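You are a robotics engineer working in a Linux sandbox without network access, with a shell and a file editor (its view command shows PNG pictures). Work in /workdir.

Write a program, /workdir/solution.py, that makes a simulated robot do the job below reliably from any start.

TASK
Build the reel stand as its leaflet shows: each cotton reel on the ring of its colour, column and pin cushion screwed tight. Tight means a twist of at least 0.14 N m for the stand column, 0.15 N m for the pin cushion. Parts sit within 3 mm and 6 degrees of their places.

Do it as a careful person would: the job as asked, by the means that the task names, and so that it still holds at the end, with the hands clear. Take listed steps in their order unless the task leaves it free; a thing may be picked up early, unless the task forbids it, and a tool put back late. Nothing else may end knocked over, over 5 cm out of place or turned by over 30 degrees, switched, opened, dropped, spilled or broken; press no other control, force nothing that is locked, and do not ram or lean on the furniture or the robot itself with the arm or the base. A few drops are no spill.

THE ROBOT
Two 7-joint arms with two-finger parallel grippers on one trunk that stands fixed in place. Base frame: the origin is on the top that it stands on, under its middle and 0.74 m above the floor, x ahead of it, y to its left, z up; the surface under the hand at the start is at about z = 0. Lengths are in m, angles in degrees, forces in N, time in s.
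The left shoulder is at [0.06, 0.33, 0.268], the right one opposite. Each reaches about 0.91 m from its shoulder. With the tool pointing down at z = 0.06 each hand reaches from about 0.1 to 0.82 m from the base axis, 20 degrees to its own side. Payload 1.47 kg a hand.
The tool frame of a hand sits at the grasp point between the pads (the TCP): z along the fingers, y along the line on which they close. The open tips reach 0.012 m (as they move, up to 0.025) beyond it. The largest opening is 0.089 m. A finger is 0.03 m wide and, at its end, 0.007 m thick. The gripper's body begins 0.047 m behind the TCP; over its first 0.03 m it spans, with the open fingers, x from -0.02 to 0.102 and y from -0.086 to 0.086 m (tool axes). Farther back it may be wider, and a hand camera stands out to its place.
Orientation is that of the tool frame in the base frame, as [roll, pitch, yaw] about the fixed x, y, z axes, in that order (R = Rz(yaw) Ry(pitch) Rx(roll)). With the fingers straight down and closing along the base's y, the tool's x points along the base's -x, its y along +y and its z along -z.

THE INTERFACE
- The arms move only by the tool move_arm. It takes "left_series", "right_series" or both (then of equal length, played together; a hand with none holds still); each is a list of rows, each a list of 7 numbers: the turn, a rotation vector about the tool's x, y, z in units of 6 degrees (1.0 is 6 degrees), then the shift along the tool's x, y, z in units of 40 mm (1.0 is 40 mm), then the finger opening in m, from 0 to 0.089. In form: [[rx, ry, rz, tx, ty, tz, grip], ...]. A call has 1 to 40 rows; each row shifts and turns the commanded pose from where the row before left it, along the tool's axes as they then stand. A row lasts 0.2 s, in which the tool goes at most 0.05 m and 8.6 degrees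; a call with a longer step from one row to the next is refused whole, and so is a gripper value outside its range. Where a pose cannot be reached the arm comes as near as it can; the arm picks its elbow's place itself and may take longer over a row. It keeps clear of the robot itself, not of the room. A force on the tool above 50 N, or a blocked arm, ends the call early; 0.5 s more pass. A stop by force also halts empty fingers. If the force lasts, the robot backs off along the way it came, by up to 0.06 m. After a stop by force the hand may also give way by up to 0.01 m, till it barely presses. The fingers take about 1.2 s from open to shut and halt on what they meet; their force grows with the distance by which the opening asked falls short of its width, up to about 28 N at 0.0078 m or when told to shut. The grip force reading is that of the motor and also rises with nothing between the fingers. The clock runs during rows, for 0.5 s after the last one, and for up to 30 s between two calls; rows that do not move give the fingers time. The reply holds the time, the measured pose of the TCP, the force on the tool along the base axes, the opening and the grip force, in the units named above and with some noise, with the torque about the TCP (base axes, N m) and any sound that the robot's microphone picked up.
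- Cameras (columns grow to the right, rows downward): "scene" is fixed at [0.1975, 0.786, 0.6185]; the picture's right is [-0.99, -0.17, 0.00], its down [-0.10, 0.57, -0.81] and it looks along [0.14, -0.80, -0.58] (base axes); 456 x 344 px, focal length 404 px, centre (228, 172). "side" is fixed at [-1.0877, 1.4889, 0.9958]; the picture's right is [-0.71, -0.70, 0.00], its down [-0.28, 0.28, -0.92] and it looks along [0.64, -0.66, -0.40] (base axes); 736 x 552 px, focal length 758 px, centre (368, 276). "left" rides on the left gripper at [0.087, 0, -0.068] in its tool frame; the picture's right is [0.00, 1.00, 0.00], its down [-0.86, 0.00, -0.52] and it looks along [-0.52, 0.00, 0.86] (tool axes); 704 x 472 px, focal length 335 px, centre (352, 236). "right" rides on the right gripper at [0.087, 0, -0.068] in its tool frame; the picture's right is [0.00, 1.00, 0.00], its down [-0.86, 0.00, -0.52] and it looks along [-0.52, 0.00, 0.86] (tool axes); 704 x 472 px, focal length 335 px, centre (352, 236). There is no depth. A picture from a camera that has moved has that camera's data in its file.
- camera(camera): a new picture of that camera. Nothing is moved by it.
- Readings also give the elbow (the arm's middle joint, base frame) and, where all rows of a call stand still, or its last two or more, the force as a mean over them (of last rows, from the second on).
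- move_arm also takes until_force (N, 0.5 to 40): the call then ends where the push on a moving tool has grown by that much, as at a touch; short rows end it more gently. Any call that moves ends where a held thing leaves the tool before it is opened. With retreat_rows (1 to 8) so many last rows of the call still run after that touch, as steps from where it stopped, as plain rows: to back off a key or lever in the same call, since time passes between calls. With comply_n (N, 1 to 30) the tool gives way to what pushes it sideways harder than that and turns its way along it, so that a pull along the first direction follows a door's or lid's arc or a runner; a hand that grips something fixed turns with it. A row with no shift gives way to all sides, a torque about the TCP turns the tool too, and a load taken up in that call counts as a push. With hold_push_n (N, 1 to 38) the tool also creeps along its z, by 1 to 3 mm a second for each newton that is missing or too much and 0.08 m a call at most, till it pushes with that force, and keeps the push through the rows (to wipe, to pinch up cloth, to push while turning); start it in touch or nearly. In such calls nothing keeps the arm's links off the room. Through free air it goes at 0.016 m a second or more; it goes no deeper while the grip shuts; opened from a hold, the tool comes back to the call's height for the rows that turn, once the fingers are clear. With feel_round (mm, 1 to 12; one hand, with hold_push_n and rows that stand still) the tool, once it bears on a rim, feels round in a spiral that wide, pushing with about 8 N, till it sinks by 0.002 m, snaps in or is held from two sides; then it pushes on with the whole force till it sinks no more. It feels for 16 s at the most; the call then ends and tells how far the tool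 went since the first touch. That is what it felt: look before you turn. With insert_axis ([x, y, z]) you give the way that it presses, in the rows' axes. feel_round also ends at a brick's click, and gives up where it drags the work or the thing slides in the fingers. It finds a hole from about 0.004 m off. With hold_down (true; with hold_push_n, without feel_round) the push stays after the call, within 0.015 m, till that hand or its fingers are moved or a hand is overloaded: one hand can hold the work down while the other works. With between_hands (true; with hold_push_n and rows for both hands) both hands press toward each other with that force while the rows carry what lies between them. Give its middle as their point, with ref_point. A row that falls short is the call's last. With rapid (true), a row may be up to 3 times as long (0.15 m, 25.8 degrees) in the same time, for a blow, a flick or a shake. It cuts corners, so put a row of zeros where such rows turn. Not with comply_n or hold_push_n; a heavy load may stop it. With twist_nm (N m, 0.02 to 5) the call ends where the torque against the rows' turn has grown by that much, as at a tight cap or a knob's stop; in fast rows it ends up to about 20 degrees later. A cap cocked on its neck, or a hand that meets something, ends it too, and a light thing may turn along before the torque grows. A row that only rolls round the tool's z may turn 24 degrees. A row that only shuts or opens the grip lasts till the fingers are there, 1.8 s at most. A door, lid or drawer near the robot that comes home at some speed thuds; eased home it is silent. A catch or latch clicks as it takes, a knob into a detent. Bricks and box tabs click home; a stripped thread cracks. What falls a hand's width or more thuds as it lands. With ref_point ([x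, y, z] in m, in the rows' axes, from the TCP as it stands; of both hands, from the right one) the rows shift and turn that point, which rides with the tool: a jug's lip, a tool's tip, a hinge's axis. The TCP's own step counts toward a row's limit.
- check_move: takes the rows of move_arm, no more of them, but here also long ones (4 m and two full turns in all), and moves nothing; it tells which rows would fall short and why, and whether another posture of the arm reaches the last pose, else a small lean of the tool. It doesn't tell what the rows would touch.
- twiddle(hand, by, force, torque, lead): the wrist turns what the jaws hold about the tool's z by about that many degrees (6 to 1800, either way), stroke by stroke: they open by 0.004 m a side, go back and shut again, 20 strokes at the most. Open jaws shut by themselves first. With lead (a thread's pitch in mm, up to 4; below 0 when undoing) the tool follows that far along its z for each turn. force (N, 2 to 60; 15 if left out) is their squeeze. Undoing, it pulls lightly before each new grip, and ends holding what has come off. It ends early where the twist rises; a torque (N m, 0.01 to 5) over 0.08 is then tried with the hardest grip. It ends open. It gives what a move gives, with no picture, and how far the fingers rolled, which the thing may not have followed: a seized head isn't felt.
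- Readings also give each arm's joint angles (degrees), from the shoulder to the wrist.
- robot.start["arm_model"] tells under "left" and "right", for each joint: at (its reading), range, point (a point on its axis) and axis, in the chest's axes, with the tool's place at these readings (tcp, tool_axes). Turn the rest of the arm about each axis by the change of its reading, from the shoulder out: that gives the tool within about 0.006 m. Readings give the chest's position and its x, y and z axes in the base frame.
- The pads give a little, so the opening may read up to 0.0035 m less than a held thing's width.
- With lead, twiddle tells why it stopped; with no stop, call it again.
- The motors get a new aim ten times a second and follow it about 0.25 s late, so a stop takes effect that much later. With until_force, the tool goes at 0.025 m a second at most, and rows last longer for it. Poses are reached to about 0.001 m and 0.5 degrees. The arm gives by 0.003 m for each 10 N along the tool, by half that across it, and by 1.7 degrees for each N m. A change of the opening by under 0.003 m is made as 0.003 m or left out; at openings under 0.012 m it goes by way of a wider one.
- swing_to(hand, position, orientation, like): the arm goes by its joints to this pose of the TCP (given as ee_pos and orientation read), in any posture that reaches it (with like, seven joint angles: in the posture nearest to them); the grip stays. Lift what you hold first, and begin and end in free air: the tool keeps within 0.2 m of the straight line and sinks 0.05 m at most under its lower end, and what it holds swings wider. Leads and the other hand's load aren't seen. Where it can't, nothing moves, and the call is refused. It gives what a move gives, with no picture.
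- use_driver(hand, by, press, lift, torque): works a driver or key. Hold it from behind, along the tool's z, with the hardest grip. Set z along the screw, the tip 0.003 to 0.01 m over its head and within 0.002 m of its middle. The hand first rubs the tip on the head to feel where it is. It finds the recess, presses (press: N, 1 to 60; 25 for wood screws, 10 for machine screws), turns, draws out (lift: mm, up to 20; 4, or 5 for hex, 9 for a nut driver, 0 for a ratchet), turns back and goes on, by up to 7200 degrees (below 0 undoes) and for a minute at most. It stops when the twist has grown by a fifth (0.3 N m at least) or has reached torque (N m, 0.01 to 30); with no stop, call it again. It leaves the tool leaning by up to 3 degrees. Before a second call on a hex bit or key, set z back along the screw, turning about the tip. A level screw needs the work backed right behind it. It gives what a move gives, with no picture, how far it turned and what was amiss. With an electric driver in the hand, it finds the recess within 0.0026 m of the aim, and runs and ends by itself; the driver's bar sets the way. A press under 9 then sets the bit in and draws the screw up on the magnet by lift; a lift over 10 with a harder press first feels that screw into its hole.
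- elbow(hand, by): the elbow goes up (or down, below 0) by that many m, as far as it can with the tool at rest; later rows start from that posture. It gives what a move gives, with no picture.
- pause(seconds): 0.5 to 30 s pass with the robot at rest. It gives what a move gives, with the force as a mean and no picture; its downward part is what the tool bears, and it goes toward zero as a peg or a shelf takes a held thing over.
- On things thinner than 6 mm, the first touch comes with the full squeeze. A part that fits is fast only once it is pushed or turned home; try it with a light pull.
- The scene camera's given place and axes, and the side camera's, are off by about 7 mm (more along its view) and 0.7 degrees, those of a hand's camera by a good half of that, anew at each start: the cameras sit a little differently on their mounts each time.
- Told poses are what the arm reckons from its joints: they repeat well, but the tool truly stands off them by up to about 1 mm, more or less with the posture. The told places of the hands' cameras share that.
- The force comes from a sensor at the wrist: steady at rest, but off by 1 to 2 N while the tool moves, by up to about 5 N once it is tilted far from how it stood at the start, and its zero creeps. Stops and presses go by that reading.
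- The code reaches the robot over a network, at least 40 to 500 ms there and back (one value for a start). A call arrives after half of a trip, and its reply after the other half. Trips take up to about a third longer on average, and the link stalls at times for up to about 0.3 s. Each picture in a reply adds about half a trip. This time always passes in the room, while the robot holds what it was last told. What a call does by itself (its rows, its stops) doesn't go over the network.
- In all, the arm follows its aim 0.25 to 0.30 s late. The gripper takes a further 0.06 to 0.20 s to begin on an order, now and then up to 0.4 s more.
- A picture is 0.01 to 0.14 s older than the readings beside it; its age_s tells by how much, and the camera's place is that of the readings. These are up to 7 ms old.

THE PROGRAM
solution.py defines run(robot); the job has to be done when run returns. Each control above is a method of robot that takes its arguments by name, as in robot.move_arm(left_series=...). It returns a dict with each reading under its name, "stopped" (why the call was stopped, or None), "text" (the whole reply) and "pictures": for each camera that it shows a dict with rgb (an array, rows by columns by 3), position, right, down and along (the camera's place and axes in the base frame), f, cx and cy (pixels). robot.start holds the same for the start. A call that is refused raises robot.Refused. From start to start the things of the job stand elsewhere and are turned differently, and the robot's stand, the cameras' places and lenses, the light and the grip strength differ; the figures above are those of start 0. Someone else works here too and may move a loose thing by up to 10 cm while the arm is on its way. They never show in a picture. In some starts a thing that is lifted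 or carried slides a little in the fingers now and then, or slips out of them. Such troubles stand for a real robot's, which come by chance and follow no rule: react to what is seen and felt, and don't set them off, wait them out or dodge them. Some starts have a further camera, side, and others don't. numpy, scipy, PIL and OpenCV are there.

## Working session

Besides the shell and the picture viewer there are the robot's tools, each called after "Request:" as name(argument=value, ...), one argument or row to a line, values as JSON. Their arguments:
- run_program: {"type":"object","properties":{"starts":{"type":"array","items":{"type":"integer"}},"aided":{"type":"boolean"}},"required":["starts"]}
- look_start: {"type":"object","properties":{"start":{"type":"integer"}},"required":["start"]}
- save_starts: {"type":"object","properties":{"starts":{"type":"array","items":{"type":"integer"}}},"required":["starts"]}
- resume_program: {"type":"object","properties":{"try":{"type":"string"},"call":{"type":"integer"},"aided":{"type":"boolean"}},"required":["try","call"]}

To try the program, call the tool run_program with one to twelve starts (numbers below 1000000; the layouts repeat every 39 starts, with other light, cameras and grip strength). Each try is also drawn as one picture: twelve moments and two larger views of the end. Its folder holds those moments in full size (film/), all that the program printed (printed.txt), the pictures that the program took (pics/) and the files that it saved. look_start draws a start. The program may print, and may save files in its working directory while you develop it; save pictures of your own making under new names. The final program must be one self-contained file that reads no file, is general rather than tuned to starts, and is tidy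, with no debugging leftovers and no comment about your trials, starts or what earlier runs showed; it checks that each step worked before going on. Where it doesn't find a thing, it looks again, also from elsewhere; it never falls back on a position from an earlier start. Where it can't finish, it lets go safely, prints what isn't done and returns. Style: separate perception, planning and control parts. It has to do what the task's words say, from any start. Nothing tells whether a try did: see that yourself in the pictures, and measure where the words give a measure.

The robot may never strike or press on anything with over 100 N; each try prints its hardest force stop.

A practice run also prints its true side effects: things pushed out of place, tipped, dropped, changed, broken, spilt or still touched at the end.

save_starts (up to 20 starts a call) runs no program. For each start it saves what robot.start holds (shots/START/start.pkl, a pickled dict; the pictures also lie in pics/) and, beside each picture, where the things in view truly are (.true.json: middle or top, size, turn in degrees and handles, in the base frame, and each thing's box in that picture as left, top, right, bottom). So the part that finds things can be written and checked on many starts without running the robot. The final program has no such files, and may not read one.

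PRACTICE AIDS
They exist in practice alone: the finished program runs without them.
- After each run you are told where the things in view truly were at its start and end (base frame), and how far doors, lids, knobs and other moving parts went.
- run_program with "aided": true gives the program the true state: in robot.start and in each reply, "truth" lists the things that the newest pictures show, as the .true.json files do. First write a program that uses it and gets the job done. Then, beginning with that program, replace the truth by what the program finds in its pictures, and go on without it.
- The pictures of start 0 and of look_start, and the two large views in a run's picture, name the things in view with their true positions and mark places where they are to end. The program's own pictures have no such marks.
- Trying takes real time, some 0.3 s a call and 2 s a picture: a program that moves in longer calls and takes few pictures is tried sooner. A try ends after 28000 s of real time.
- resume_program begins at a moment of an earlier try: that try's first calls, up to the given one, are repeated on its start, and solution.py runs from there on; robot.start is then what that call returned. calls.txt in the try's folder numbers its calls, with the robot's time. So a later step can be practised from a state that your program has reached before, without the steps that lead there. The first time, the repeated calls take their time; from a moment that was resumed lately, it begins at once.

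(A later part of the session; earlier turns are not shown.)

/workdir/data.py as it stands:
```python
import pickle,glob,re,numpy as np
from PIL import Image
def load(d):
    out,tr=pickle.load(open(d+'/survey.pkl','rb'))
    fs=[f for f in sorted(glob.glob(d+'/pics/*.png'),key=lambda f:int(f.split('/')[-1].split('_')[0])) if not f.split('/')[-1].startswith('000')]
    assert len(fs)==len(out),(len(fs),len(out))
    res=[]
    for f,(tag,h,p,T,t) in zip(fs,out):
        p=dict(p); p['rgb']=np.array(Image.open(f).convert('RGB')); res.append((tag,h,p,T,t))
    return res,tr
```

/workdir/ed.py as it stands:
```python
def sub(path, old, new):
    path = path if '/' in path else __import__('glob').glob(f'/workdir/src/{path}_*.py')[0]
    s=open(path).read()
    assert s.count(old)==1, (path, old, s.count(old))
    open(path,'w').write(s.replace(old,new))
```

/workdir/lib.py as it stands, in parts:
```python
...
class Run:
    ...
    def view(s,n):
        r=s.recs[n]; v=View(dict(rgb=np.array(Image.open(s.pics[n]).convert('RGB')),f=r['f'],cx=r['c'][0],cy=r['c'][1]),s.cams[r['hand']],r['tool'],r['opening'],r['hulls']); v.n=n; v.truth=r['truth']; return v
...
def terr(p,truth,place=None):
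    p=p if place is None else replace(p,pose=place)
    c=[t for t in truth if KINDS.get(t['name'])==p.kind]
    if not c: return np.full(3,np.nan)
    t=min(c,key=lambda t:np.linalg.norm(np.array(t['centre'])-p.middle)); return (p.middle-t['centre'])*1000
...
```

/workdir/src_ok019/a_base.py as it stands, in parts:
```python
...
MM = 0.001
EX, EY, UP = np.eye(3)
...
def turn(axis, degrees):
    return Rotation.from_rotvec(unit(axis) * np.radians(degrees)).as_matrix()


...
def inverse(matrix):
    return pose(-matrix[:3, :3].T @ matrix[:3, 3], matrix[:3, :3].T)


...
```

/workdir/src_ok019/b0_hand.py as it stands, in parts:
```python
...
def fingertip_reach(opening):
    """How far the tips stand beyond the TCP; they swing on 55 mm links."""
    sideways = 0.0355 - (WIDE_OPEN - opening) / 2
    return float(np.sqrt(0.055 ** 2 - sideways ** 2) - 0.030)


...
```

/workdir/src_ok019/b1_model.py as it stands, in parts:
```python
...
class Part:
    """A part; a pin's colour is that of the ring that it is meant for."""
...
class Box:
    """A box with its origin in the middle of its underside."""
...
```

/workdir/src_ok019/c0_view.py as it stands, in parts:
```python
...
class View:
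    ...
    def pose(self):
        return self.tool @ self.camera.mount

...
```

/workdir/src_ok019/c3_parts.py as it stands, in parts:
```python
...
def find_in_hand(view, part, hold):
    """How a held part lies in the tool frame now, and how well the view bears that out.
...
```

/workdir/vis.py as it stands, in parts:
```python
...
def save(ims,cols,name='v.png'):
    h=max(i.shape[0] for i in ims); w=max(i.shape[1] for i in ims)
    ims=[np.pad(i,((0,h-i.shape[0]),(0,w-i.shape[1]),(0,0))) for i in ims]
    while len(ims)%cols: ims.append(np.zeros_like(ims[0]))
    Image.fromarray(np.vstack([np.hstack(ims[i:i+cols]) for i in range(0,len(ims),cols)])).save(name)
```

```bash
cd /workdir; cat src/f_arm.py; sed -n 1,60p lib.py
```

```text
# =============================================================================
# Control: one arm
# =============================================================================

class Setback(Exception):
    """A step did not work out; it may be tried again."""


class Refusal(Setback):
    """The robot did not take an order."""


class Arm:
    """Moves one arm, and keeps its readings, its commanded pose and what it holds."""

    def __init__(self, robot, name):
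        self.robot, self.name = robot, name
        chest = pose(robot.start["chest position"], np.transpose(robot.start["chest axes"]))
        self.kinematics = Kinematics(robot.start["arm_model"][name], chest)
        self.camera = Camera()
        self.grip = WIDE_OPEN
        self.load, self.grasp = None, None
        self._read(robot.start)
        self.aim = self.pose
        self.waiting = self.joints
        self.trail = deque(maxlen=12)

    def _read(self, reply):
        def value(key):
            return np.array(reply[f"{self.name}_{key}"], float)

        self.reply, self.stopped = reply, reply["stopped"]
        self.pose = pose(value("ee_pos"), Rotation.from_euler("xyz", value("orientation"), degrees=True).as_matrix())
        self.joints = np.radians(value("joint angles"))
        self.opening = float(value("opening"))

    def _order(self, control, **arguments):
        try:
            self._read(control(**arguments))
        except self.robot.Refused as refusal:
            raise Refusal(f"the robot refused an order ({refusal})") from refusal

    @property
    def holding(self):
        """Whether the fingers are as far apart as the load is wide."""
        return bool(self.load) and abs(self.opening - self.grasp.width) < 4.5 * MM

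    @property
    def parked(self):
        return np.abs(self.joints - self.waiting).max() < 0.1

    def load_spheres(self):
        return spheres(carry(self.grasp.hold, self.load.shape.rings(8)), 3 * MM)

    def _rows(self, target, step, swivel):
        distance, angle = separation(self.aim, target)
        count = int(np.ceil(max(distance / step, angle / swivel, 1e-6)))
        stations = [between(self.aim, target, k / count) for k in range(count + 1)]
        for before, after in zip(stations, stations[1:]):
            change = inverse(before) @ after
            rotvec = Rotation.from_matrix(change[:3, :3]).as_rotvec(degrees=True)
            yield [*(rotvec / 6), *(change[:3, 3] / 0.04), self.grip], after

    def move(self, target=None, step=0.02, swivel=6.0, rest=0, **options):
        """Go straight to the target, if any, then rest for some rows. False if the move was stopped."""
        rows = [] if target is None else list(self._rows(target, step, swivel))
        rows += [([0.0] * 6 + [self.grip], rows[-1][1] if rows else self.aim)] * rest
        for first in range(0, len(rows), 40):
            batch = rows[first:first + 40]
            series = [[float(value) for value in row] for row, _ in batch]
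            self._order(self.robot.move_arm, **{f"{self.name}_series": series}, **options)
            self.aim = self.pose if self.stopped or "hold_push_n" in options else batch[-1][1]
            if self.stopped:
                return False
        return True

    def glide(self, target, **options):
        """A straight move through free air that has to arrive; an offset left by an earlier push is made good."""
        for allowed in (1.3 * MM, 4 * MM):
            if not self.move(target, **options):
                raise Setback(f"a move ended early ({self.stopped})")
            distance, angle = separation(self.pose, target)
            if distance < allowed and angle < allowed / MM:
                return
            self.aim = self.pose
        raise Setback("a move fell short")

        if opening != self.grip:
            self.grip = float(np.clip(opening, 0, WIDE_OPEN))
            self.move(rest=1)

    def swing(self, target, joints):
        start, orientation = self.joints, Rotation.from_matrix(target[:3, :3]).as_euler("xyz", degrees=True)
        self._order(self.robot.swing_to, hand=self.name, position=target[:3, 3].tolist(),
                    orientation=orientation.tolist(), like=np.degrees(joints).tolist())
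        self.trail.append(start)
        self.aim = self.pose if self.stopped else target
        if self.stopped:
            raise Setback(f"a swing ended early ({self.stopped})")

    def twiddle(self, degrees, pitch, torque, squeeze):
        """Turn what is between the fingers, which end open: how far they rolled, and whether the twist stopped them."""
        self._order(self.robot.twiddle, hand=self.name, by=degrees, force=squeeze, torque=torque,
                    lead=float(np.copysign(pitch / MM, degrees)))
        self.aim, self.grip = self.pose, self.opening
        return abs(self.reply.get("fingers rolled", 0.0)), "torque asked" in (self.stopped or "")

    def pause(self, seconds=0.5):
        self._order(self.robot.pause, seconds=seconds)

    def picture(self):
        return self.robot.camera(camera=self.name)["pictures"][self.name]
import glob
for _f in sorted(glob.glob('/workdir/src/*.py'))+['/workdir/exp/common.py']: exec(compile(open(_f).read(),_f,'exec'))
from vis import save
from data import load
def overlay(view,things,pad=12,size=360,outline=None,body=None):
    """crop around things[0] with its model edges"""
    E=[carry(t.pose,visible_edges(view,t,t.pose,outline or (foot_edges if t.kind=='foot' else turned_edges),()).points) for t in things]
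    if not len(E[0]): return np.zeros((size,size,3),np.uint8)
    uv=view.project(E[0]); c=(uv.min(0)+uv.max(0))/2; r=(uv.max(0)-uv.min(0)).max()/2+pad; k=size/(2*r)
    M=np.array([[k,0,k*(r-c[0]+0.5)-0.5],[0,k,k*(r-c[1]+0.5)-0.5]])
    im=cv2.warpAffine(view.rgb,M,(size,size),flags=cv2.INTER_CUBIC)
    for e in E:
        for p in (view.project(e)-c+r)*k-0.5: cv2.circle(im,tuple(np.round(p*16).astype(int).tolist()),14,(0,255,255),-1,cv2.LINE_AA,4)
    return im
from PIL import Image
class Run:
    def __init__(s,d):
        s.d=f'/workdir/runs/{d}' if not d.startswith('/') else d; s.recs=[]
        with open(s.d+'/views.pkl','rb') as f:
            while True:
                try: s.recs.append(pickle.load(f))
                except EOFError: break
        s.pics=[p for p in sorted(glob.glob(s.d+'/pics/*.png'),key=lambda p:int(p.split('/')[-1].split('_')[0])) if not p.split('/')[-1].startswith('000_')]
        s.cams={}
        for r in s.recs: s.cams[r['hand']]=Camera(r['mount'],r['cast'])
    def view(s,n):
        r=s.recs[n]; v=View(dict(rgb=np.array(Image.open(s.pics[n]).convert('RGB')),f=r['f'],cx=r['c'][0],cy=r['c'][1]),s.cams[r['hand']],r['tool'],r['opening'],r['hulls']); v.n=n; v.truth=r['truth']; return v
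    def scene(s,n): return set_scene(Scene(),s.recs[n]['scene'])
def terr(p,truth,place=None):
    p=p if place is None else replace(p,pose=place)
    c=[t for t in truth if KINDS.get(t['name'])==p.kind]
    if not c: return np.full(3,np.nan)
    t=min(c,key=lambda t:np.linalg.norm(np.array(t['centre'])-p.middle)); return (p.middle-t['centre'])*1000
import time, sys
```

```bash
cd /workdir; export OMP_NUM_THREADS=1 OPENBLAS_NUM_THREADS=1; cat > t_tmp.py <<'E'
from lib import *
R=Run('020_start415')
ims=[]
for n in (27,28,29,30):
    v=R.view(n); ims.append(cv2.resize(v.rgb,None,fx=0.8,fy=0.8,interpolation=cv2.INTER_AREA))
    r=R.recs[n]; print(n,np.round(r['tool'],3).tolist(), r['hold'] is not None and np.round(r['hold'],3).tolist(),[t for t in r['truth'] if 'column' in t['name']][0])
save(np.vstack([np.hstack(ims[:2]),np.hstack(ims[2:])]),'v.png')
E
python3 t_tmp.py; sed -n 1,140p src/e2_grasp.py
```

```text
27 [[0.732, 0.543, -0.412, 0.177], [0.471, -0.84, -0.27, 0.349], [-0.492, 0.003, -0.87, 0.09], [0.0, 0.0, 0.0, 1.0]] False {'name': 'stand column', 'centre': [0.169, 0.344, 0.016], 'size': [0.034, 0.032, 0.109], 'yaw': 123.0, 'tilt': 91, 'foot_top_z': [-0.001, 0.033]}
28 [[0.0, 1.0, -0.002, 0.314], [0.861, -0.001, -0.509, 0.196], [-0.509, -0.002, -0.861, 0.1], [0.0, 0.0, 0.0, 1.0]] [[0.505, -0.0, -0.863, 0.046], [0.0, 1.0, -0.0, -0.0], [0.863, 0.0, 0.505, -0.011], [0.0, 0.0, 0.0, 1.0]] {'name': 'stand column', 'centre': [0.314, 0.182, 0.094], 'size': [0.034, 0.032, 0.109], 'yaw': 169.0, 'tilt': 162, 'foot_top_z': [0.037, 0.152]}
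29 [[-0.005, 1.0, 0.001, 0.314], [0.862, 0.004, -0.508, 0.196], [-0.508, -0.002, -0.862, 0.1], [0.0, 0.0, 0.0, 1.0]] [[0.505, -0.0, -0.863, 0.046], [0.0, 1.0, -0.0, -0.0], [0.863, 0.0, 0.505, -0.011], [0.0, 0.0, 0.0, 1.0]] {'name': 'stand column', 'centre': [0.315, 0.182, 0.097], 'size': [0.034, 0.032, 0.109], 'yaw': 169.0, 'tilt': 160, 'foot_top_z': [0.04, 0.155]}
30 [[-0.004, 1.0, -0.001, 0.316], [0.841, 0.003, -0.54, 0.122], [-0.54, -0.003, -0.842, 0.101], [0.0, 0.0, 0.0, 1.0]] [[0.505, -0.0, -0.863, 0.046], [0.0, 1.0, -0.0, -0.0], [0.863, 0.0, 0.505, -0.011], [0.0, 0.0, 0.0, 1.0]] {'name': 'stand column', 'centre': [0.316, 0.107, 0.1], 'size': [0.034, 0.032, 0.109], 'yaw': 169.0, 'tilt': 158, 'foot_top_z': [0.042, 0.157]}
# =============================================================================
# Planning: where to look from, how to hold a part and where to put it
# =============================================================================

POINTING_DOWN = np.diag([-1.0, 1.0, -1.0])
CAMERA_SLANT = angle_between(CAMERA_MOUNT[:3, 2], UP)
HOVER = 0.06
DEPTHS = (0.014, 0.009, 0.005, 0.002)
# The heights on each kind's axis that the pads take when it is turned over, and its width there.
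WAISTS = {"column": ((0.066, 0.054, 0.078), 0.029), "pin": ((0.055, 0.062), 0.008), "reel": ((0.028, 0.020), 0.0296),
          "thimble": ((0.011,), 0.0185), "dish": ((0.010, 0.015), 0.080), "cushion": ((0.039,), 0.050)}
# Further such heights, good enough to carry a part as it lies.
OTHER_HEIGHTS = {"column": (0.040, 0.025), "pin": (0.036, 0.017, 0.008), "reel": (0.012,)}
# As WAISTS for a grasp from its upper end, with how far behind the fingertips that place may lie, best first.
SHOULDERS = {"column": (0.083, 0.029, (0.019, 0.012)), "pin": (0.064, 0.008, (0.012, 0.008)),
             "reel": (0.038, 0.0296, (0.013, 0.008)), "thimble": (0.014, 0.018, (0.008, 0.005)),
             "dish": (0.012, 0.080, (0.007, 0.004)), "cushion": (0.039, 0.050, (0.013, 0.009))}


def viewpoint(target, distance, azimuth, elevation, raised=0.0):
    """The tool pose from which the hand's camera sees the target, that many degrees above its picture's middle."""
    toward_eye = heading(azimuth) * np.cos(np.radians(elevation)) + UP * np.sin(np.radians(elevation))
    rotation = turn(UP, azimuth - 180) @ turn(EY, elevation - 90 + CAMERA_SLANT + raised) @ POINTING_DOWN
    return pose(target + distance * toward_eye - rotation @ CAMERA_MOUNT[:3, 3], rotation)


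@dataclass(eq=False)
class Grasp:
    """How a part lies in the tool frame, its width there, and what counts against holding it so."""
    hold: np.ndarray
    width: float
    cost: float = 0.0
    slack: float = 0.014

    @property
    def opening(self):
        return min(self.width + self.slack, WIDE_OPEN)

    @property
    def lean(self):
        return angle_between(self.hold[:3, 2], -UP)

    def tools(self, place, rolls):
        """Tool poses round the axis of the part at a place; at roll 0 and 180 the fingers close along a level line."""
        frame = pose(place[:3, 3], axes_along(place[:3, 2], UP))
        return np.array([frame @ pose(rotation=turn(UP, roll)) @ inverse(self.hold) for roll in rolls])

    def closed(self, part, tool):
        """The grasp once the fingers have centred and squared the part."""
        middle, axis = carry(inverse(tool), part.middle), part.axis @ tool[:3, :3]
        rotation = axes_along(axis * (EY if abs(axis[1]) > 0.71 else [1, 0, 1]), self.hold[:3, 0])
        return replace(self, hold=pose(middle * [1, 0, 1] - rotation @ part.shape.middle, rotation))

    def aligned(self, tool, place):
        """The tool pose, turned least from the given one, with which the part is at the place."""
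        rotation = Rotation.align_vectors([place[:3, 2]], [tool[:3, :3] @ self.hold[:3, 2]])[0].as_matrix() @ tool[:3, :3]
        return pose(place[:3, 3] - rotation @ self.hold[:3, 3], rotation)


def grasp_at(width, height, depth, lean=0.0, forward=0.0, cost=0.0):
    """A grasp with the part's upper end toward the palm, or leaning from there toward the camera."""
    rotation = turn(EY, -lean) @ POINTING_DOWN
    pinch = np.array([forward, 0, fingertip_reach(width) - depth])
    return Grasp(pose(pinch - height * rotation[:, 2], rotation), width, cost)


def with_narrow_openings(grasps):
    return sorted(grasps + [replace(grasp, slack=0.007, cost=grasp.cost + 1) for grasp in grasps],
                  key=lambda grasp: grasp.cost)


def top_grasps(part):
    """Grasps of a standing part; what need not be screwed may be held aslant, to keep the wrist off the other arm."""
    height, width, depths = SHOULDERS[part.kind]
    leans = (0,) if FITTINGS[part.kind].thread else (0, 12, -12, 25, -25)
    return with_narrow_openings([grasp_at(width, height, depth, lean, cost=0.5 * rank + abs(lean) / 30 + bool(lean))
                                 for rank, depth in enumerate(depths) for lean in leans])


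def leaning_grasps(part, tilt, other_heights=()):
    """Grasps with which the part can be brought to the given tilt."""
    heights, width = WAISTS[part.kind]
    halfway = (part.tilt + tilt) / 2
    forwards = MM * np.array([0, -3, 3, -6, 6, -9, 9] if part.kind == "thimble" else [0, -9, 9])
    grasps = [grasp_at(width, height, depth, side * (halfway + off), forward,
                       abs(off) / 40 + 0.3 * rank + (0.014 - depth) / 0.008 + abs(forward) / 0.012)
              for rank, height in enumerate(heights + other_heights) for side in (1, -1)
              for off in (0, -8, 8, -15, 15, -30, 30, 45) for depth in DEPTHS for forward in forwards
              if max(abs(halfway + off - part.tilt), abs(halfway + off - tilt)) < 68]
    return with_narrow_openings([grasp for grasp in grasps if (
        part.shape.distance(carry(inverse(grasp.hold), PALM[:, :3])) - PALM[:, 3]).min() > 3 * MM])


def carrying_grasps(part, tilt):
    """Grasps with which a part is moved as it lies: along its side, else by its ends or askew, for the fingers to square."""
    shape, grasps = part.shape, leaning_grasps(part, tilt, OTHER_HEIGHTS.get(part.kind, ()))
    skews = {"pin": [90], "reel": [90, 70, 110, 20, 160], "thimble": [90, 70, 110, 20, 160, 55, 125, 30, 150]}
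    for skew, side, depth, forward in grid(skews.get(part.kind, []), [1, -1], DEPTHS, MM * np.array([0, -5, 5, -10, 10])):
        axis = side * heading(skew)
        width = shape.height if 45 < skew < 135 else WAISTS[part.kind][1]
        span = np.abs(axis[:2]) @ [2 * shape.radius, shape.height]
        hold = pose([forward, 0, fingertip_reach(width) - depth] - shape.height / 2 * axis, axes_along(axis, -UP))
        grasps.append(Grasp(hold, width, 1.5 + 1.5 * (skew != 90) + (0.014 - depth) / 0.008 + abs(forward) / 0.012,
                            span - width + 0.009))
    return sorted(grasps, key=lambda grasp: grasp.cost)


def next_tilt(part):
    """The tilt at which a part is set down next; one move turns it by little more than a right angle."""
    return 0 if part.tilt < 108 else 70 if part.kind == "cushion" else 90


def look_height(part):
    """How far over its seat a held part leaves the camera a view of its mate."""
    return FITTINGS[part.kind].entry + (0.09 if part.kind == "dish" else 0.025)


@dataclass(eq=False)
class Reach:
    """A tool pose at a part, the pose from which it is approached, and the posture there."""
    tool: np.ndarray
    above: np.ndarray
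    joints: np.ndarray
    cost: float


@dataclass(eq=False)
class Plan:
    """Which arm takes a part and how; tilt is that at which it is set down, or None if it goes onto the stand."""
    arm: object
    grasp: Grasp
    reach: Reach
    cost: float
    tilt: float = None


class Planner:
    """Chooses grasps and tool poses that are free and within an arm's reach."""

    def __init__(self, space):Traceback (most recent call last):
  File "/workdir/t_tmp.py", line 7, in <module>
    save(np.vstack([np.hstack(ims[:2]),np.hstack(ims[2:])]),'v.png')
    ~~~~^^^^^^^^^^^^^^^^^^^^^^^^^^^^^^^^^^^^^^^^^^^^^^^^^^^^^^^^^^^^
  File "/workdir/vis.py", line 25, in save
    ims=[np.pad(i,((0,h-i.shape[0]),(0,w-i.shape[1]),(0,0))) for i in ims]
         ~~~~~~^^^^^^^^^^^^^^^^^^^^^^^^^^^^^^^^^^^^^^^^^^^^^
    pad_width = _as_pairs(pad_width, array.ndim, as_index=True)
    return np.broadcast_to(x, (ndim, 2)).tolist()
           ~~~~~~~~~~~~~~~^^^^^^^^^^^^^^
    return _broadcast_to(array, shape, subok=subok, readonly=True)
    it = np.nditer(
        (array,), flags=['multi_index', 'refs_ok', 'zerosize_ok'] + extras,
        op_flags=['readonly'], itershape=shape, order='C')
ValueError: operands could not be broadcast together with remapped shapes [original->remapped]: (3,2)  and requested shape (2,2)
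```

View /workdir/v.png

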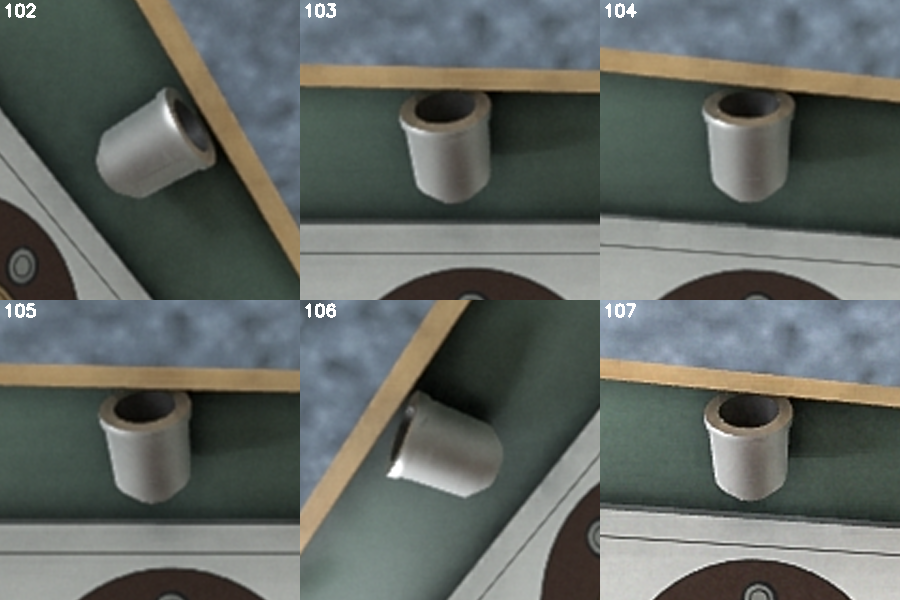

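```bash
cd /workdir; export OMP_NUM_THREADS=1 OPENBLAS_NUM_THREADS=1; sed -i "s|^save(.*|Image.fromarray(np.vstack([np.hstack(ims[:2]),np.hstack(ims[2:])])).save('v.png')|" t_tmp.py; python3 t_tmp.py >/dev/null; sed -n 140,400p src/e2_grasp.py
```

```text
    def __init__(self, space):
        self.space, self.scene = space, space.scene
        self.latest, self.failed, self.carried = [], [], []

    def note_outcome(self, worked):
        """After a setback, the latest approach and those like it count as worse."""
        self.failed += [] if worked else self.latest
        self.latest = []

    def viewpoints(self, arm, target, distance, elevations, unlike=(), ignore=()):
        """Free tool poses that show the target, with their postures; the nearest first, unlike given azimuths."""
        around, awkward = target + 0.01 * spokes(1, 1), []
        others = [thing for thing in self.scene.things(but=ignore) if thing.distance(around).min() > 0]
        azimuths = [azimuth for azimuth in range(0, 360, 30)
                    if all(abs((azimuth - other + 180) % 360 - 180) > 55 for other in unlike)]
        for farther, lower in ((0, 0), (0.05, 0), (0.11, 0), (0.08, 15), (0.18, 10)):
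            options = []
            for azimuth, rank in grid(azimuths, range(len(elevations))):
                tool = viewpoint(target, distance + farther, azimuth, elevations[rank] - lower, 4)
                if self.space.hand_gap(tool, arm.opening)[0] > 0.018:
                    eye = carry(tool, CAMERA_MOUNT[:3, 3])
                    hidden = np.any([thing.hides(eye, around) for thing in others], 0).mean()
                    options.append((4 * hidden + 0.7 * rank + separation(arm.pose, tool)[1] / 120, azimuth, tool))
            for cost, azimuth, tool in sorted(options, key=lambda option: option[0]):
                found = cost < 4 and self.space.postures(arm, [tool])
                if found and found[1] < 1:
                    yield tool, found[0][0], azimuth
                elif found and found[1] < 4:
                    awkward.append((tool, found[0][0], azimuth))
        yield from awkward

    def over_floor(self, tools, grasp):
        tips = placed(tools, np.vstack([finger_spheres(grasp.width), finger_spheres(grasp.opening)]))
        return (tips[..., 2] - tips[..., 3] - self.scene.floor(tips[..., :3], tips[..., 3:] + 1.5 * MM)).min(1)

    def free_tools(self, part, grasp, tools, away, ignore=()):
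        """Those tool poses that leave the hand room at the part and on its way out: (cost, tool, tool above)."""
        ignore = [part, *ignore]
        tools = tools[(tools[:, 2, 2] < -0.35) & (self.over_floor(tools, grasp) > 0.8 * MM)]
        gaps = np.full(len(tools), 1.0)
        for share, opening in ((0, grasp.opening), (0, grasp.width), (0.15, grasp.opening), (0.35, grasp.opening),
                               (0.65, grasp.opening), (1, grasp.opening), (1, WIDE_OPEN)):
            if not len(tools):
                return []
            raised = [shifted(tool, share * away) for tool in tools]
            gaps = np.minimum(gaps, self.space.hand_gap(raised, opening, ignore, floor=False) - 4 * MM * (share == 1))
            tools, gaps = tools[gaps > 0.5 * MM], gaps[gaps > 0.5 * MM]
        if not len(tools):
            return []
        sight = spheres(np.linspace(CAMERA_MOUNT[:3, 3], carry(grasp.hold, part.shape.middle), 12)[:-3], 14 * MM)
        blocked = np.any([self.space.room_gap(placed(np.array([shifted(tool, rise * UP) for tool in tools]), sight),
                                              ignore, floor=False) < 0 for rise in (0.02, HOVER)], 0)
        return [(grasp.cost + (max(0, 0.01 - gap) / 0.005) ** 2 + 2 * hidden, tool, shifted(tool, away))
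                for gap, hidden, tool in zip(gaps, blocked, tools)]

    def reach(self, arm, options, most=6):
        """The best of the options that the arm can reach; those like an earlier failure count as worse."""
        def price(option):
            cost, tool, _ = option
            offsets = [separation(tool, failed) for other, failed in self.failed if other is arm]
            return cost + separation(arm.pose, tool)[1] / 500 \
                + sum(1.0 + 1.5 * (angle < 25) for distance, angle in offsets if distance < 0.04)

        reaches = []
        for cost, (_, tool, above) in sorted(zip(map(price, options), options), key=lambda each: each[0]):
            if reaches and min(each.cost for each in reaches) < cost + (0.3 if len(reaches) < most else 2.5):
                break
            found = self.space.postures(arm, [above, tool])
            if found:
                reaches.append(Reach(tool, above, found[0][0], cost + found[1]))
        return min(reaches, key=lambda each: each.cost, default=None)

    def picks(self, part, grasp):
        rolls = range(0, 360, 15) if part.tilt < 25 or part.tilt > 155 else (0, 180, -15, 15, 165, 195, -30, 30, 150, 210)
        options = self.free_tools(part, grasp, grasp.tools(part.pose, rolls), HOVER * UP)
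        return [(cost + 4 * abs(tool[2, 1]), tool, above) for cost, tool, above in options]

    def to_seat(self, arm, part, grasp):
        seat, stand = self.scene.seat(part), self.scene.stand()
        top = max(other.at(other.shape.height)[2] for other in stand)
        away = max(look_height(part), top + 0.02 - seat[2, 3]) * seat[:3, 2]
        mates = [other for other in stand if np.linalg.norm((other.pose - seat)[:2, 3]) < 0.02]
        tight = replace(grasp, slack=0.007)
        return self.reach(arm, self.free_tools(part, tight, grasp.tools(seat, range(0, 360, 15)), away, mates))

    def settings(self, part, grasp, place):
        """The ways to set a part down at a place. The thimble is so low that the fingers may touch the board first."""
        tools = grasp.tools(place, range(0, 360, 20) if place[2, 2] > 0.9 else (0, 180))
        lift = np.clip(MM - self.over_floor(tools, grasp).max(), 0, 8 * MM if part.kind == "thimble" else 0)
        tools[:, 2, 3] += lift
        return [(cost + lift / 0.004, tool, above)
                for cost, tool, above in self.free_tools(part, replace(grasp, slack=0.014), tools, HOVER * UP)]

    def to_floor(self, arm, part, grasp, places):
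        return next(filter(None, (self.reach(arm, self.settings(part, grasp, place), most=3) for place in places)), None)

    def free_spots(self, part):
        """Level spots on the board; first those near the part that are roomy and well away from the robot."""
        half = BOARD_SIZE[:2] / 2 - 0.05
        spots = carry(self.scene.board.pose, grid(np.arange(-half[0], half[0], 0.015),
                                                  np.arange(-half[1], half[1], 0.015), [BOARD_SIZE[2]]))
        room = np.min([thing.distance(spots + height * UP) - 0.2 * height
                       for thing in self.scene.things(but=[part]) for height in (0.012, 0.1)], 0)
        from_robot = self.space.stand_gap(spheres(spots + 0.09 * UP, 0)[:, None])
        cost = np.maximum(0, 0.08 - room) / 0.015 + np.maximum(0, 0.21 - from_robot) / 0.025 \
            + np.linalg.norm((spots - part.middle)[:, :2], axis=1) / 0.25
        chosen = []
        for index in np.argsort(cost):
            if room[index] > part.shape.radius + 0.008 and all(np.linalg.norm(spots[index] - spot) > 0.06 for spot in chosen):
                chosen.append(spots[index])
        return chosen[:4]

    def places(self, part, tilt):
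        """Poses in which to set the part down; if it lies, first those from which it is easy to stand up."""
        if not tilt:
            return [pose(spot) for spot in self.free_spots(part)]
        (height, *_), width = WAISTS[part.kind]

        def trouble(place):
            tools = np.concatenate([grasp_at(width, height, -0.01, lean).tools(place, (0, 180)) for lean in (-45, 45)])
            tools = tools[tools[:, 2, 2] < -0.4]
            gaps = self.space.hand_gap(tools, width + 0.014, [part], floor=False)
            found = [self.space.postures(arm, [tools[gaps.argmax()]]) for arm in self.space.arms.values()]
            return (max(0, 0.02 - gaps.max()) / 0.01) ** 2 + min(each[1] if each else 9 for each in found)

        if part.kind == "pin":
            ledges = sorted(self.ledges(part), key=lambda place: trouble(place) + separation(place, part.pose)[0] / 0.3)
            return list(islice((place for place in ledges[:12] if self.seating_from(part, place)), 4))
        return sorted((rest_pose(part.shape, self.scene, spot, azimuth, tilt) for spot in self.free_spots(part)[:3]
                       for azimuth in range(0, 360, 45)), key=trouble)[:10]

    def ledges(self, pin):
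        """Free poses across the board's edge: a lying pin can be taken aslant only by an end that stands out."""
        scene = self.scene
        spots = carry(scene.board.pose, border(rectangle(*(BOARD_SIZE[:2] / 2 - 0.011), 0), 9))
        azimuths = np.repeat([-90, 0, 90, 180], 9) + bearing(scene.board.pose[:3, 0])
        places = [rest_pose(pin.shape, scene, spot, azimuth, 90) for spot, azimuth in zip(spots, azimuths)]
        return [place for place in places if min(
            thing.distance(carry(place, grid([0], [0], [0, 0.036, 0.072]))).min() for thing in scene.things(but=[pin])) > 0.025]

    def seating_from(self, pin, place):
        """The plan by which the pin would get to its seat if it lay at the place."""
        actual, pin.pose = pin.pose, place
        plan = self._best_plan(pin, leaning_grasps(pin, 0), None)
        pin.pose = actual
        return plan

    def _best_plan(self, part, grasps, tilt, patience=30):
        best, places = None, None if tilt is None else self.places(part, tilt)

        @cache
        def picks(grasp):
            options = self.picks(part, grasp)
            return options if options and (tilt is None or any(self.settings(part, grasp, place) for place in places)) else []

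        for arm in sorted(self.space.arms.values(), key=lambda arm: np.linalg.norm(arm.pose[:3, 3] - part.middle)):
            handicap, found, missed = 0.4 * arm.parked, 0, 0
            for grasp in grasps:
                if found == 4 or missed == patience or (best and best.cost < 2 * grasp.cost + handicap + 0.6):
                    break
                options = picks(grasp)
                pick = self.reach(arm, options)
                place = pick and (self.to_seat(arm, part, grasp) if tilt is None else self.to_floor(arm, part, grasp, places))
                found, missed = found + bool(place), missed + bool(options and not pick)
                if place and (not best or pick.cost + place.cost + handicap < best.cost):
                    best = Plan(arm, grasp, pick, pick.cost + place.cost + handicap, tilt)
        return best or (self._best_plan(part, grasps, tilt, 200) if patience < min(200, len(grasps)) else None)

    def _turning_plan(self, part, tilt):
        """Of a lying part that is alike at both ends, the end that suits better becomes the upper one."""
        ways = [part.pose]
        if part.kind in ("pin", "reel") and abs(part.tilt - 90) < 18:
            ways.append(centred(part.shape, part.middle, -part.axis))
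        plans = []
        for part.pose in ways:
            plans.append(self._best_plan(part, leaning_grasps(part, tilt or 0), tilt))
        plan, part.pose = min(zip(plans, ways), key=lambda each: each[0].cost if each[0] else np.inf)
        return plan

    def plan(self, part):
        """Onto the stand if the part can well be taken as it must be held there, else to a better place on the board."""
        plan = self._best_plan(part, top_grasps(part), None) if part.tilt < 25 else None
        if not plan and part.kind == "pin":
            plan = self._turning_plan(part, None)
        if plan and plan.reach.cost < 5:
            return plan
        move = self.plan_move(part) if part.tilt > 25 or self.carried.count(part) < 2 else None
        if not move or (plan and plan.reach.cost < move.reach.cost + 1.5):
            return plan
        self.carried += [part] * (abs(move.tilt - part.tilt) < 25)
        return move

    def plan_move(self, part):
        """Turn the part toward upright; where that is too cramped, first take it to an open place as it lies."""
        turning = None if part.kind == "pin" else self._turning_plan(part, next_tilt(part))
        if part.tilt < 25 or (turning and (turning.cost < 6.5 or part in self.carried)):
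            return turning
        tilt = 70 if part.kind == "cushion" else 90
        carrying = self._best_plan(part, carrying_grasps(part, tilt), tilt)
        return turning if not carrying or (turning and turning.cost < carrying.cost + 3.5) else carrying

    def foot_shift(self):
        """A short, free shift after which the foot lies flat and firm; None if it does so already."""
        scene, foot = self.scene, self.scene.foot
        shifts = grid(*[np.arange(-0.046, 0.047, 0.002)] * 2, [0])
        shifts = shifts[np.linalg.norm(shifts, axis=1) < 0.0465]
        inside = scene.inside_board(foot.at(0) + shifts)
        firmness = np.where(inside < -foot.shape.radius - 4 * MM, 0.055, np.minimum(inside, 0.055))
        length = np.linalg.norm(shifts, axis=1)
        if firmness[length.argmin()] > 0.042:
            return None
        free = np.ones(len(shifts), bool)
        for thing in scene.things(but=scene.stand()):
            room = [np.linalg.norm((foot.at(0) + share * shifts)[:, None, :2] - thing.hull()[:, :2], axis=-1).min(1)
                    - foot.shape.radius for share in (0, 0.5, 1)]
            free &= np.min(room, 0) > np.minimum(8 * MM, room[0] - MM)
        best = np.argmax(np.where(free, firmness - 0.1 * length, -1))
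        return shifts[best] if firmness[best] > firmness[length.argmin()] + 8 * MM else None

    def plan_tightening(self, part):
        """How to come down round a part that is on its thread already."""
        plans = [Plan(arm, grasp, reach, reach.cost) for arm in self.space.arms.values() for grasp in top_grasps(part)[:2]
                 for reach in [self.to_seat(arm, part, grasp)] if reach]
        return min(plans, key=lambda plan: plan.cost, default=None)

    def plan_drag(self, shift):
        """The foot is drawn by its stud, with a finger behind it."""
        foot, grasp, plans = self.scene.foot, grasp_at(0.008, FOOT_TOP + 9 * MM, 5 * MM), []
        tools = grasp.tools(foot.pose, range(0, 360, 10))
        ignore = self.scene.stand()
        options = [(cost + 2 * (1 - abs(tool[:3, 1] @ unit(shift))), tool, above)
                   for cost, tool, above in self.free_tools(foot, grasp, tools, HOVER * UP, ignore)
                   if self.space.hand_gap(shifted(tool, shift), grasp.opening, ignore, floor=False)[0] > 3 * MM]
        for arm in self.space.arms.values():
            reach = self.reach(arm, options)
            if reach:
                plans.append(Plan(arm, grasp, reach, reach.cost))
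        return min(plans, key=lambda plan: plan.cost, default=None)
```

View /workdir/v.png

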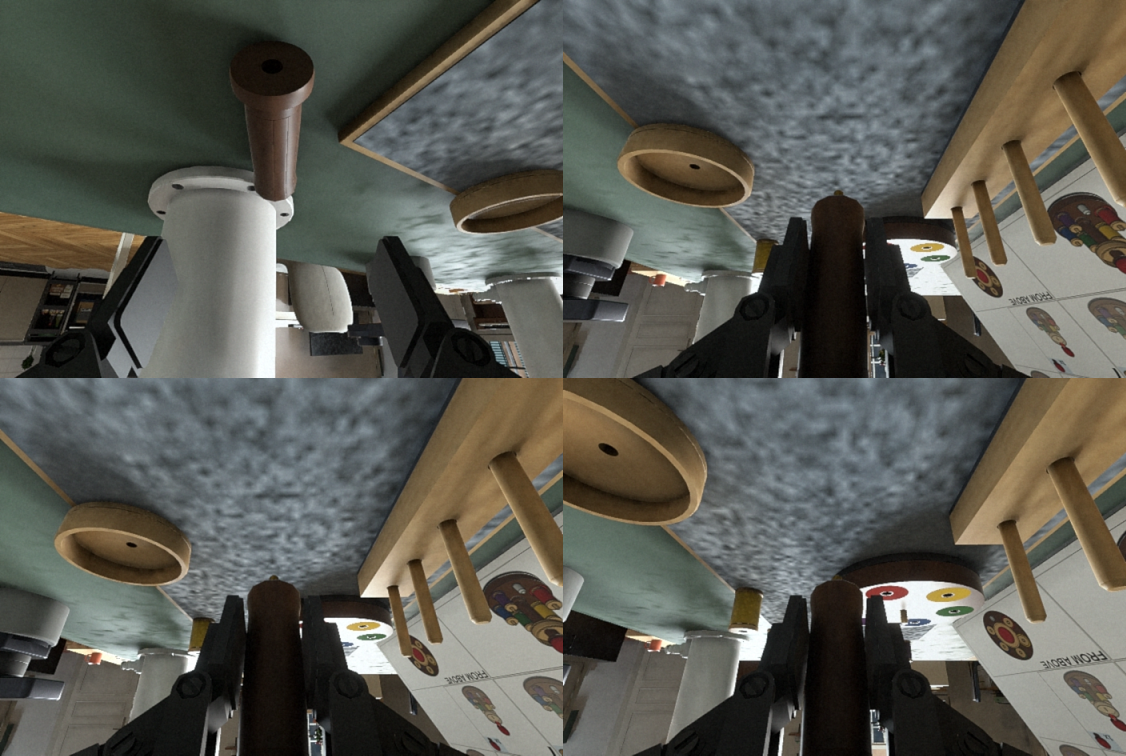

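```bash
cd /workdir; sed -n '/^class Fit/,$p;/^def fit_outline/,/^def /p' src/c1_edges.py | head -90; for k in column pin reel thimble dish cushion; do echo $k $(cat runs/019*/log.txt runs/020*/log.txt runs/018*/log.txt| grep "inhand" | grep -v "for the" | grep "$k" | sed 's/.* m \([0-9.-]*\).*/\1/' | sort -n | head -12 | tr '\n' ' '); done;  cat runs/019*/log.txt runs/020*/log.txt | grep "inhand pin" | sed 's/.* m \([0-9.-]*\).*/\1/' | sort -n | head -12 | tr '\n' ' '
```

```text
class Fit:
    """A fitted pose, the share and number of edges that bear it out, and how far it is off in units of the spread."""
    pose: np.ndarray
    support: float
    count: int
    strain: float = 0.0


def fit_outline(views, thing, outline, spread, reaches=(8, 5, 3, 2, 2), occluders=(), camera=None, start=(0,) * 6):
def fit_outline(views, thing, outline, spread, reaches=(8, 5, 3, 2, 2), occluders=(), camera=None, start=(0,) * 6):
    """Move a thing, beginning with the start step, until its outline lies on the edges in the views.
    """Move a thing, beginning with the start step, until its outline lies on the edges in the views.


    spread is how far it may be off; like start, six figures in its own axes, in mm and degrees.
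    spread is how far it may be off; like start, six figures in its own axes, in mm and degrees.
    All edges may seem a little too far out or in. With a camera, its mount is corrected as well."""
    All edges may seem a little too far out or in. With a camera, its mount is corrected as well."""
    units = np.repeat([MM, np.radians(1)], 3)
    units = np.repeat([MM, np.radians(1)], 3)
    sigma = np.concatenate([np.maximum(spread, 1e-3) * units, [0.8], np.repeat([8, 0.7], 3) * units])[:13 if camera else 7]
    sigma = np.concatenate([np.maximum(spread, 1e-3) * units, [0.8], np.repeat([8, 0.7], 3) * units])[:13 if camera else 7]
    total = np.pad(start * units, (0, len(sigma) - 6))
    total = np.pad(start * units, (0, len(sigma) - 6))
    body = nudged(thing.pose, total[:6])
    body = nudged(thing.pose, total[:6])
    views = [view for view in views if not isinstance(thing, Part) or view.sees(thing.hull()).any()]
    views = [view for view in views if not isinstance(thing, Part) or view.sees(thing.hull()).any()]
    for reach in reaches:
    for reach in reaches:
        seen = [(view, visible_edges(view, thing, body, outline, occluders)) for view in views]
        seen = [(view, visible_edges(view, thing, body, outline, occluders)) for view in views]
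        rows = [edge_equations(view, body, edges, reach) for view, edges in seen if len(edges.points)]
        rows = [edge_equations(view, body, edges, reach) for view, edges in seen if len(edges.points)]
        if not rows:
        if not rows:
            return Fit(body, 0.0, 0)
            return Fit(body, 0.0, 0)
        offsets, strength, by_body, by_camera = (np.concatenate(column) for column in zip(*rows))
        offsets, strength, by_body, by_camera = (np.concatenate(column) for column in zip(*rows))
        jacobian = np.column_stack([by_body, np.ones(len(offsets)), by_camera])[:, :len(sigma)]
        jacobian = np.column_stack([by_body, np.ones(len(offsets)), by_camera])[:, :len(sigma)]
        step, total[6] = np.zeros(len(sigma)), 0
        step, total[6] = np.zeros(len(sigma)), 0
        for scale in np.geomspace(reach, max(0.5, reach / 5), 6):
        for scale in np.geomspace(reach, max(0.5, reach / 5), 6):
            weights = 0.5 * strength / (1 + ((offsets - jacobian @ step) / scale) ** 2) ** 2
            weights = 0.5 * strength / (1 + ((offsets - jacobian @ step) / scale) ** 2) ** 2
            step = np.linalg.solve((jacobian.T * weights) @ jacobian + np.diag(sigma ** -2),
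            step = np.linalg.solve((jacobian.T * weights) @ jacobian + np.diag(sigma ** -2),
                                   (jacobian.T * weights) @ offsets - total / sigma ** 2)
                                   (jacobian.T * weights) @ offsets - total / sigma ** 2)
        total += step
        total += step
        body = nudged(body, step[:6])
        body = nudged(body, step[:6])
        if camera:
        if camera:
            camera.mount = nudged(camera.mount, step[7:])
            camera.mount = nudged(camera.mount, step[7:])
    support = strength * (np.abs(offsets - jacobian @ step) < 0.9)
    support = strength * (np.abs(offsets - jacobian @ step) < 0.9)
    return Fit(body, float(support.mean()), len(support), float(np.linalg.norm(total[:6] / sigma[:6])))
    return Fit(body, float(support.mean()), len(support), float(np.linalg.norm(total[:6] / sigma[:6])))
column 0.05 0.09 0.09 0.29 0.33 0.35 0.36 0.36 0.38 0.40 0.40 0.41
pin
reel 0.27 0.29 0.33 0.41 0.41 0.42 0.43 0.43 0.44 0.44 0.44 0.45
thimble 0.14 0.14 0.15 0.16 0.18 0.20 0.21 0.23 0.25 0.27 0.28 0.31
dish 0.60 0.65 0.66 0.67 0.67 0.68 0.68 0.69 0.69 0.70 0.70 0.71
cushion 0.46 0.46 0.47 0.48 0.49 0.50 0.50 0.51 0.52 0.52 0.52 0.52
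0.39 0.40 0.40 0.41 0.45 0.45 0.45 0.45 0.45 0.45 0.46 0.46 
```

```bash
cd /workdir; export OMP_NUM_THREADS=1 OPENBLAS_NUM_THREADS=1; cat > t_tmp.py <<'E'
from ed import sub
sub('c3','''def find_in_hand(view, part, hold):
    """How a held part lies in the tool frame now, and how well the view bears that out.

    One view tells little along its line of sight, so a slide or swivel is believed only if it explains it clearly better."""
    pinch = pose([0, 0, fingertip_reach(view.opening) - 10 * MM])
    place, pads = inverse(pinch) @ hold, Box(view.tool @ pinch, np.zeros(3))
''','''def find_in_hand(view, part, hold, swung=0):
    """How a held part lies in the tool frame, if it has swung by about that angle, and how well the view bears that out.

    One view tells little along its line of sight, so a slide or swivel is believed only if it explains it clearly better."""
    pinch = pose([0, 0, fingertip_reach(view.opening) - 10 * MM])
    place, pads = pose(rotation=turn(EY, swung)) @ inverse(pinch) @ hold, Box(view.tool @ pinch, np.zeros(3))
''')
E
python3 t_tmp.py; cat > t_tmp.py <<'E'
from lib import *
R=Run('020_start415')
for n in (28,29,30):
    v=R.view(n); r=R.recs[n]; p=Part('column',pose())
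    for sw in (0,-90,-60,-30,30,60,90):
        t=time.process_time(); h,m=find_in_hand(v,p,r['hold'],sw); p.pose=v.tool@h
        print(n,sw,'m %.2f tilt %.0f'%(m,p.tilt),np.round(terr(p,v.truth),1),'%.1fs'%(time.process_time()-t))
E
python3 t_tmp.py
```

```text
28 0 m 0.09 tilt 90 [-0.   4.8 -8. ] 0.2s
28 -90 m 0.09 tilt 0 [-0.1  5.2 -5.5] 0.2s
28 -60 m 0.12 tilt 30 [-0.2  4.7 -6.2] 0.2s
28 -30 m 0.08 tilt 60 [ 0.1  4.5 -7.1] 0.3s
28 30 m 0.13 tilt 120 [ 0.1  5.5 -8.8] 0.2s
28 60 m 0.17 tilt 150 [-0.1  6.1 -8.7] 0.3s
28 90 m 0.18 tilt 180 [-0.1  7.1 -8.6] 0.2s
29 0 m 0.05 tilt 90 [ -0.9   5.4 -10.9] 0.3s
29 -90 m 0.07 tilt 0 [-0.8  5.9 -8.4] 0.3s
29 -60 m 0.14 tilt 30 [-0.7  5.5 -9.2] 0.3s
29 -30 m 0.07 tilt 60 [ -0.7   5.2 -10.1] 0.3s
29 30 m 0.15 tilt 120 [ -0.6   6.1 -11.7] 0.2s
29 60 m 0.20 tilt 150 [ -0.8   6.9 -11.8] 0.3s
29 90 m 0.17 tilt 180 [ -0.7   7.8 -11.5] 0.2s
30 0 m 0.09 tilt 88 [ -0.    5.  -11.9] 0.2s
30 -90 m 0.08 tilt 2 [-0.   5.6 -9.4] 0.2s
30 -60 m 0.15 tilt 28 [ -0.1   5.  -10.1] 0.2s
30 -30 m 0.07 tilt 58 [ -0.3   4.9 -11. ] 0.2s
30 30 m 0.16 tilt 118 [ -0.    5.6 -12.5] 0.2s
30 60 m 0.19 tilt 148 [ -0.2   6.5 -12.8] 0.2s
30 90 m 0.14 tilt 178 [  0.    7.4 -12.6] 0.2s
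```

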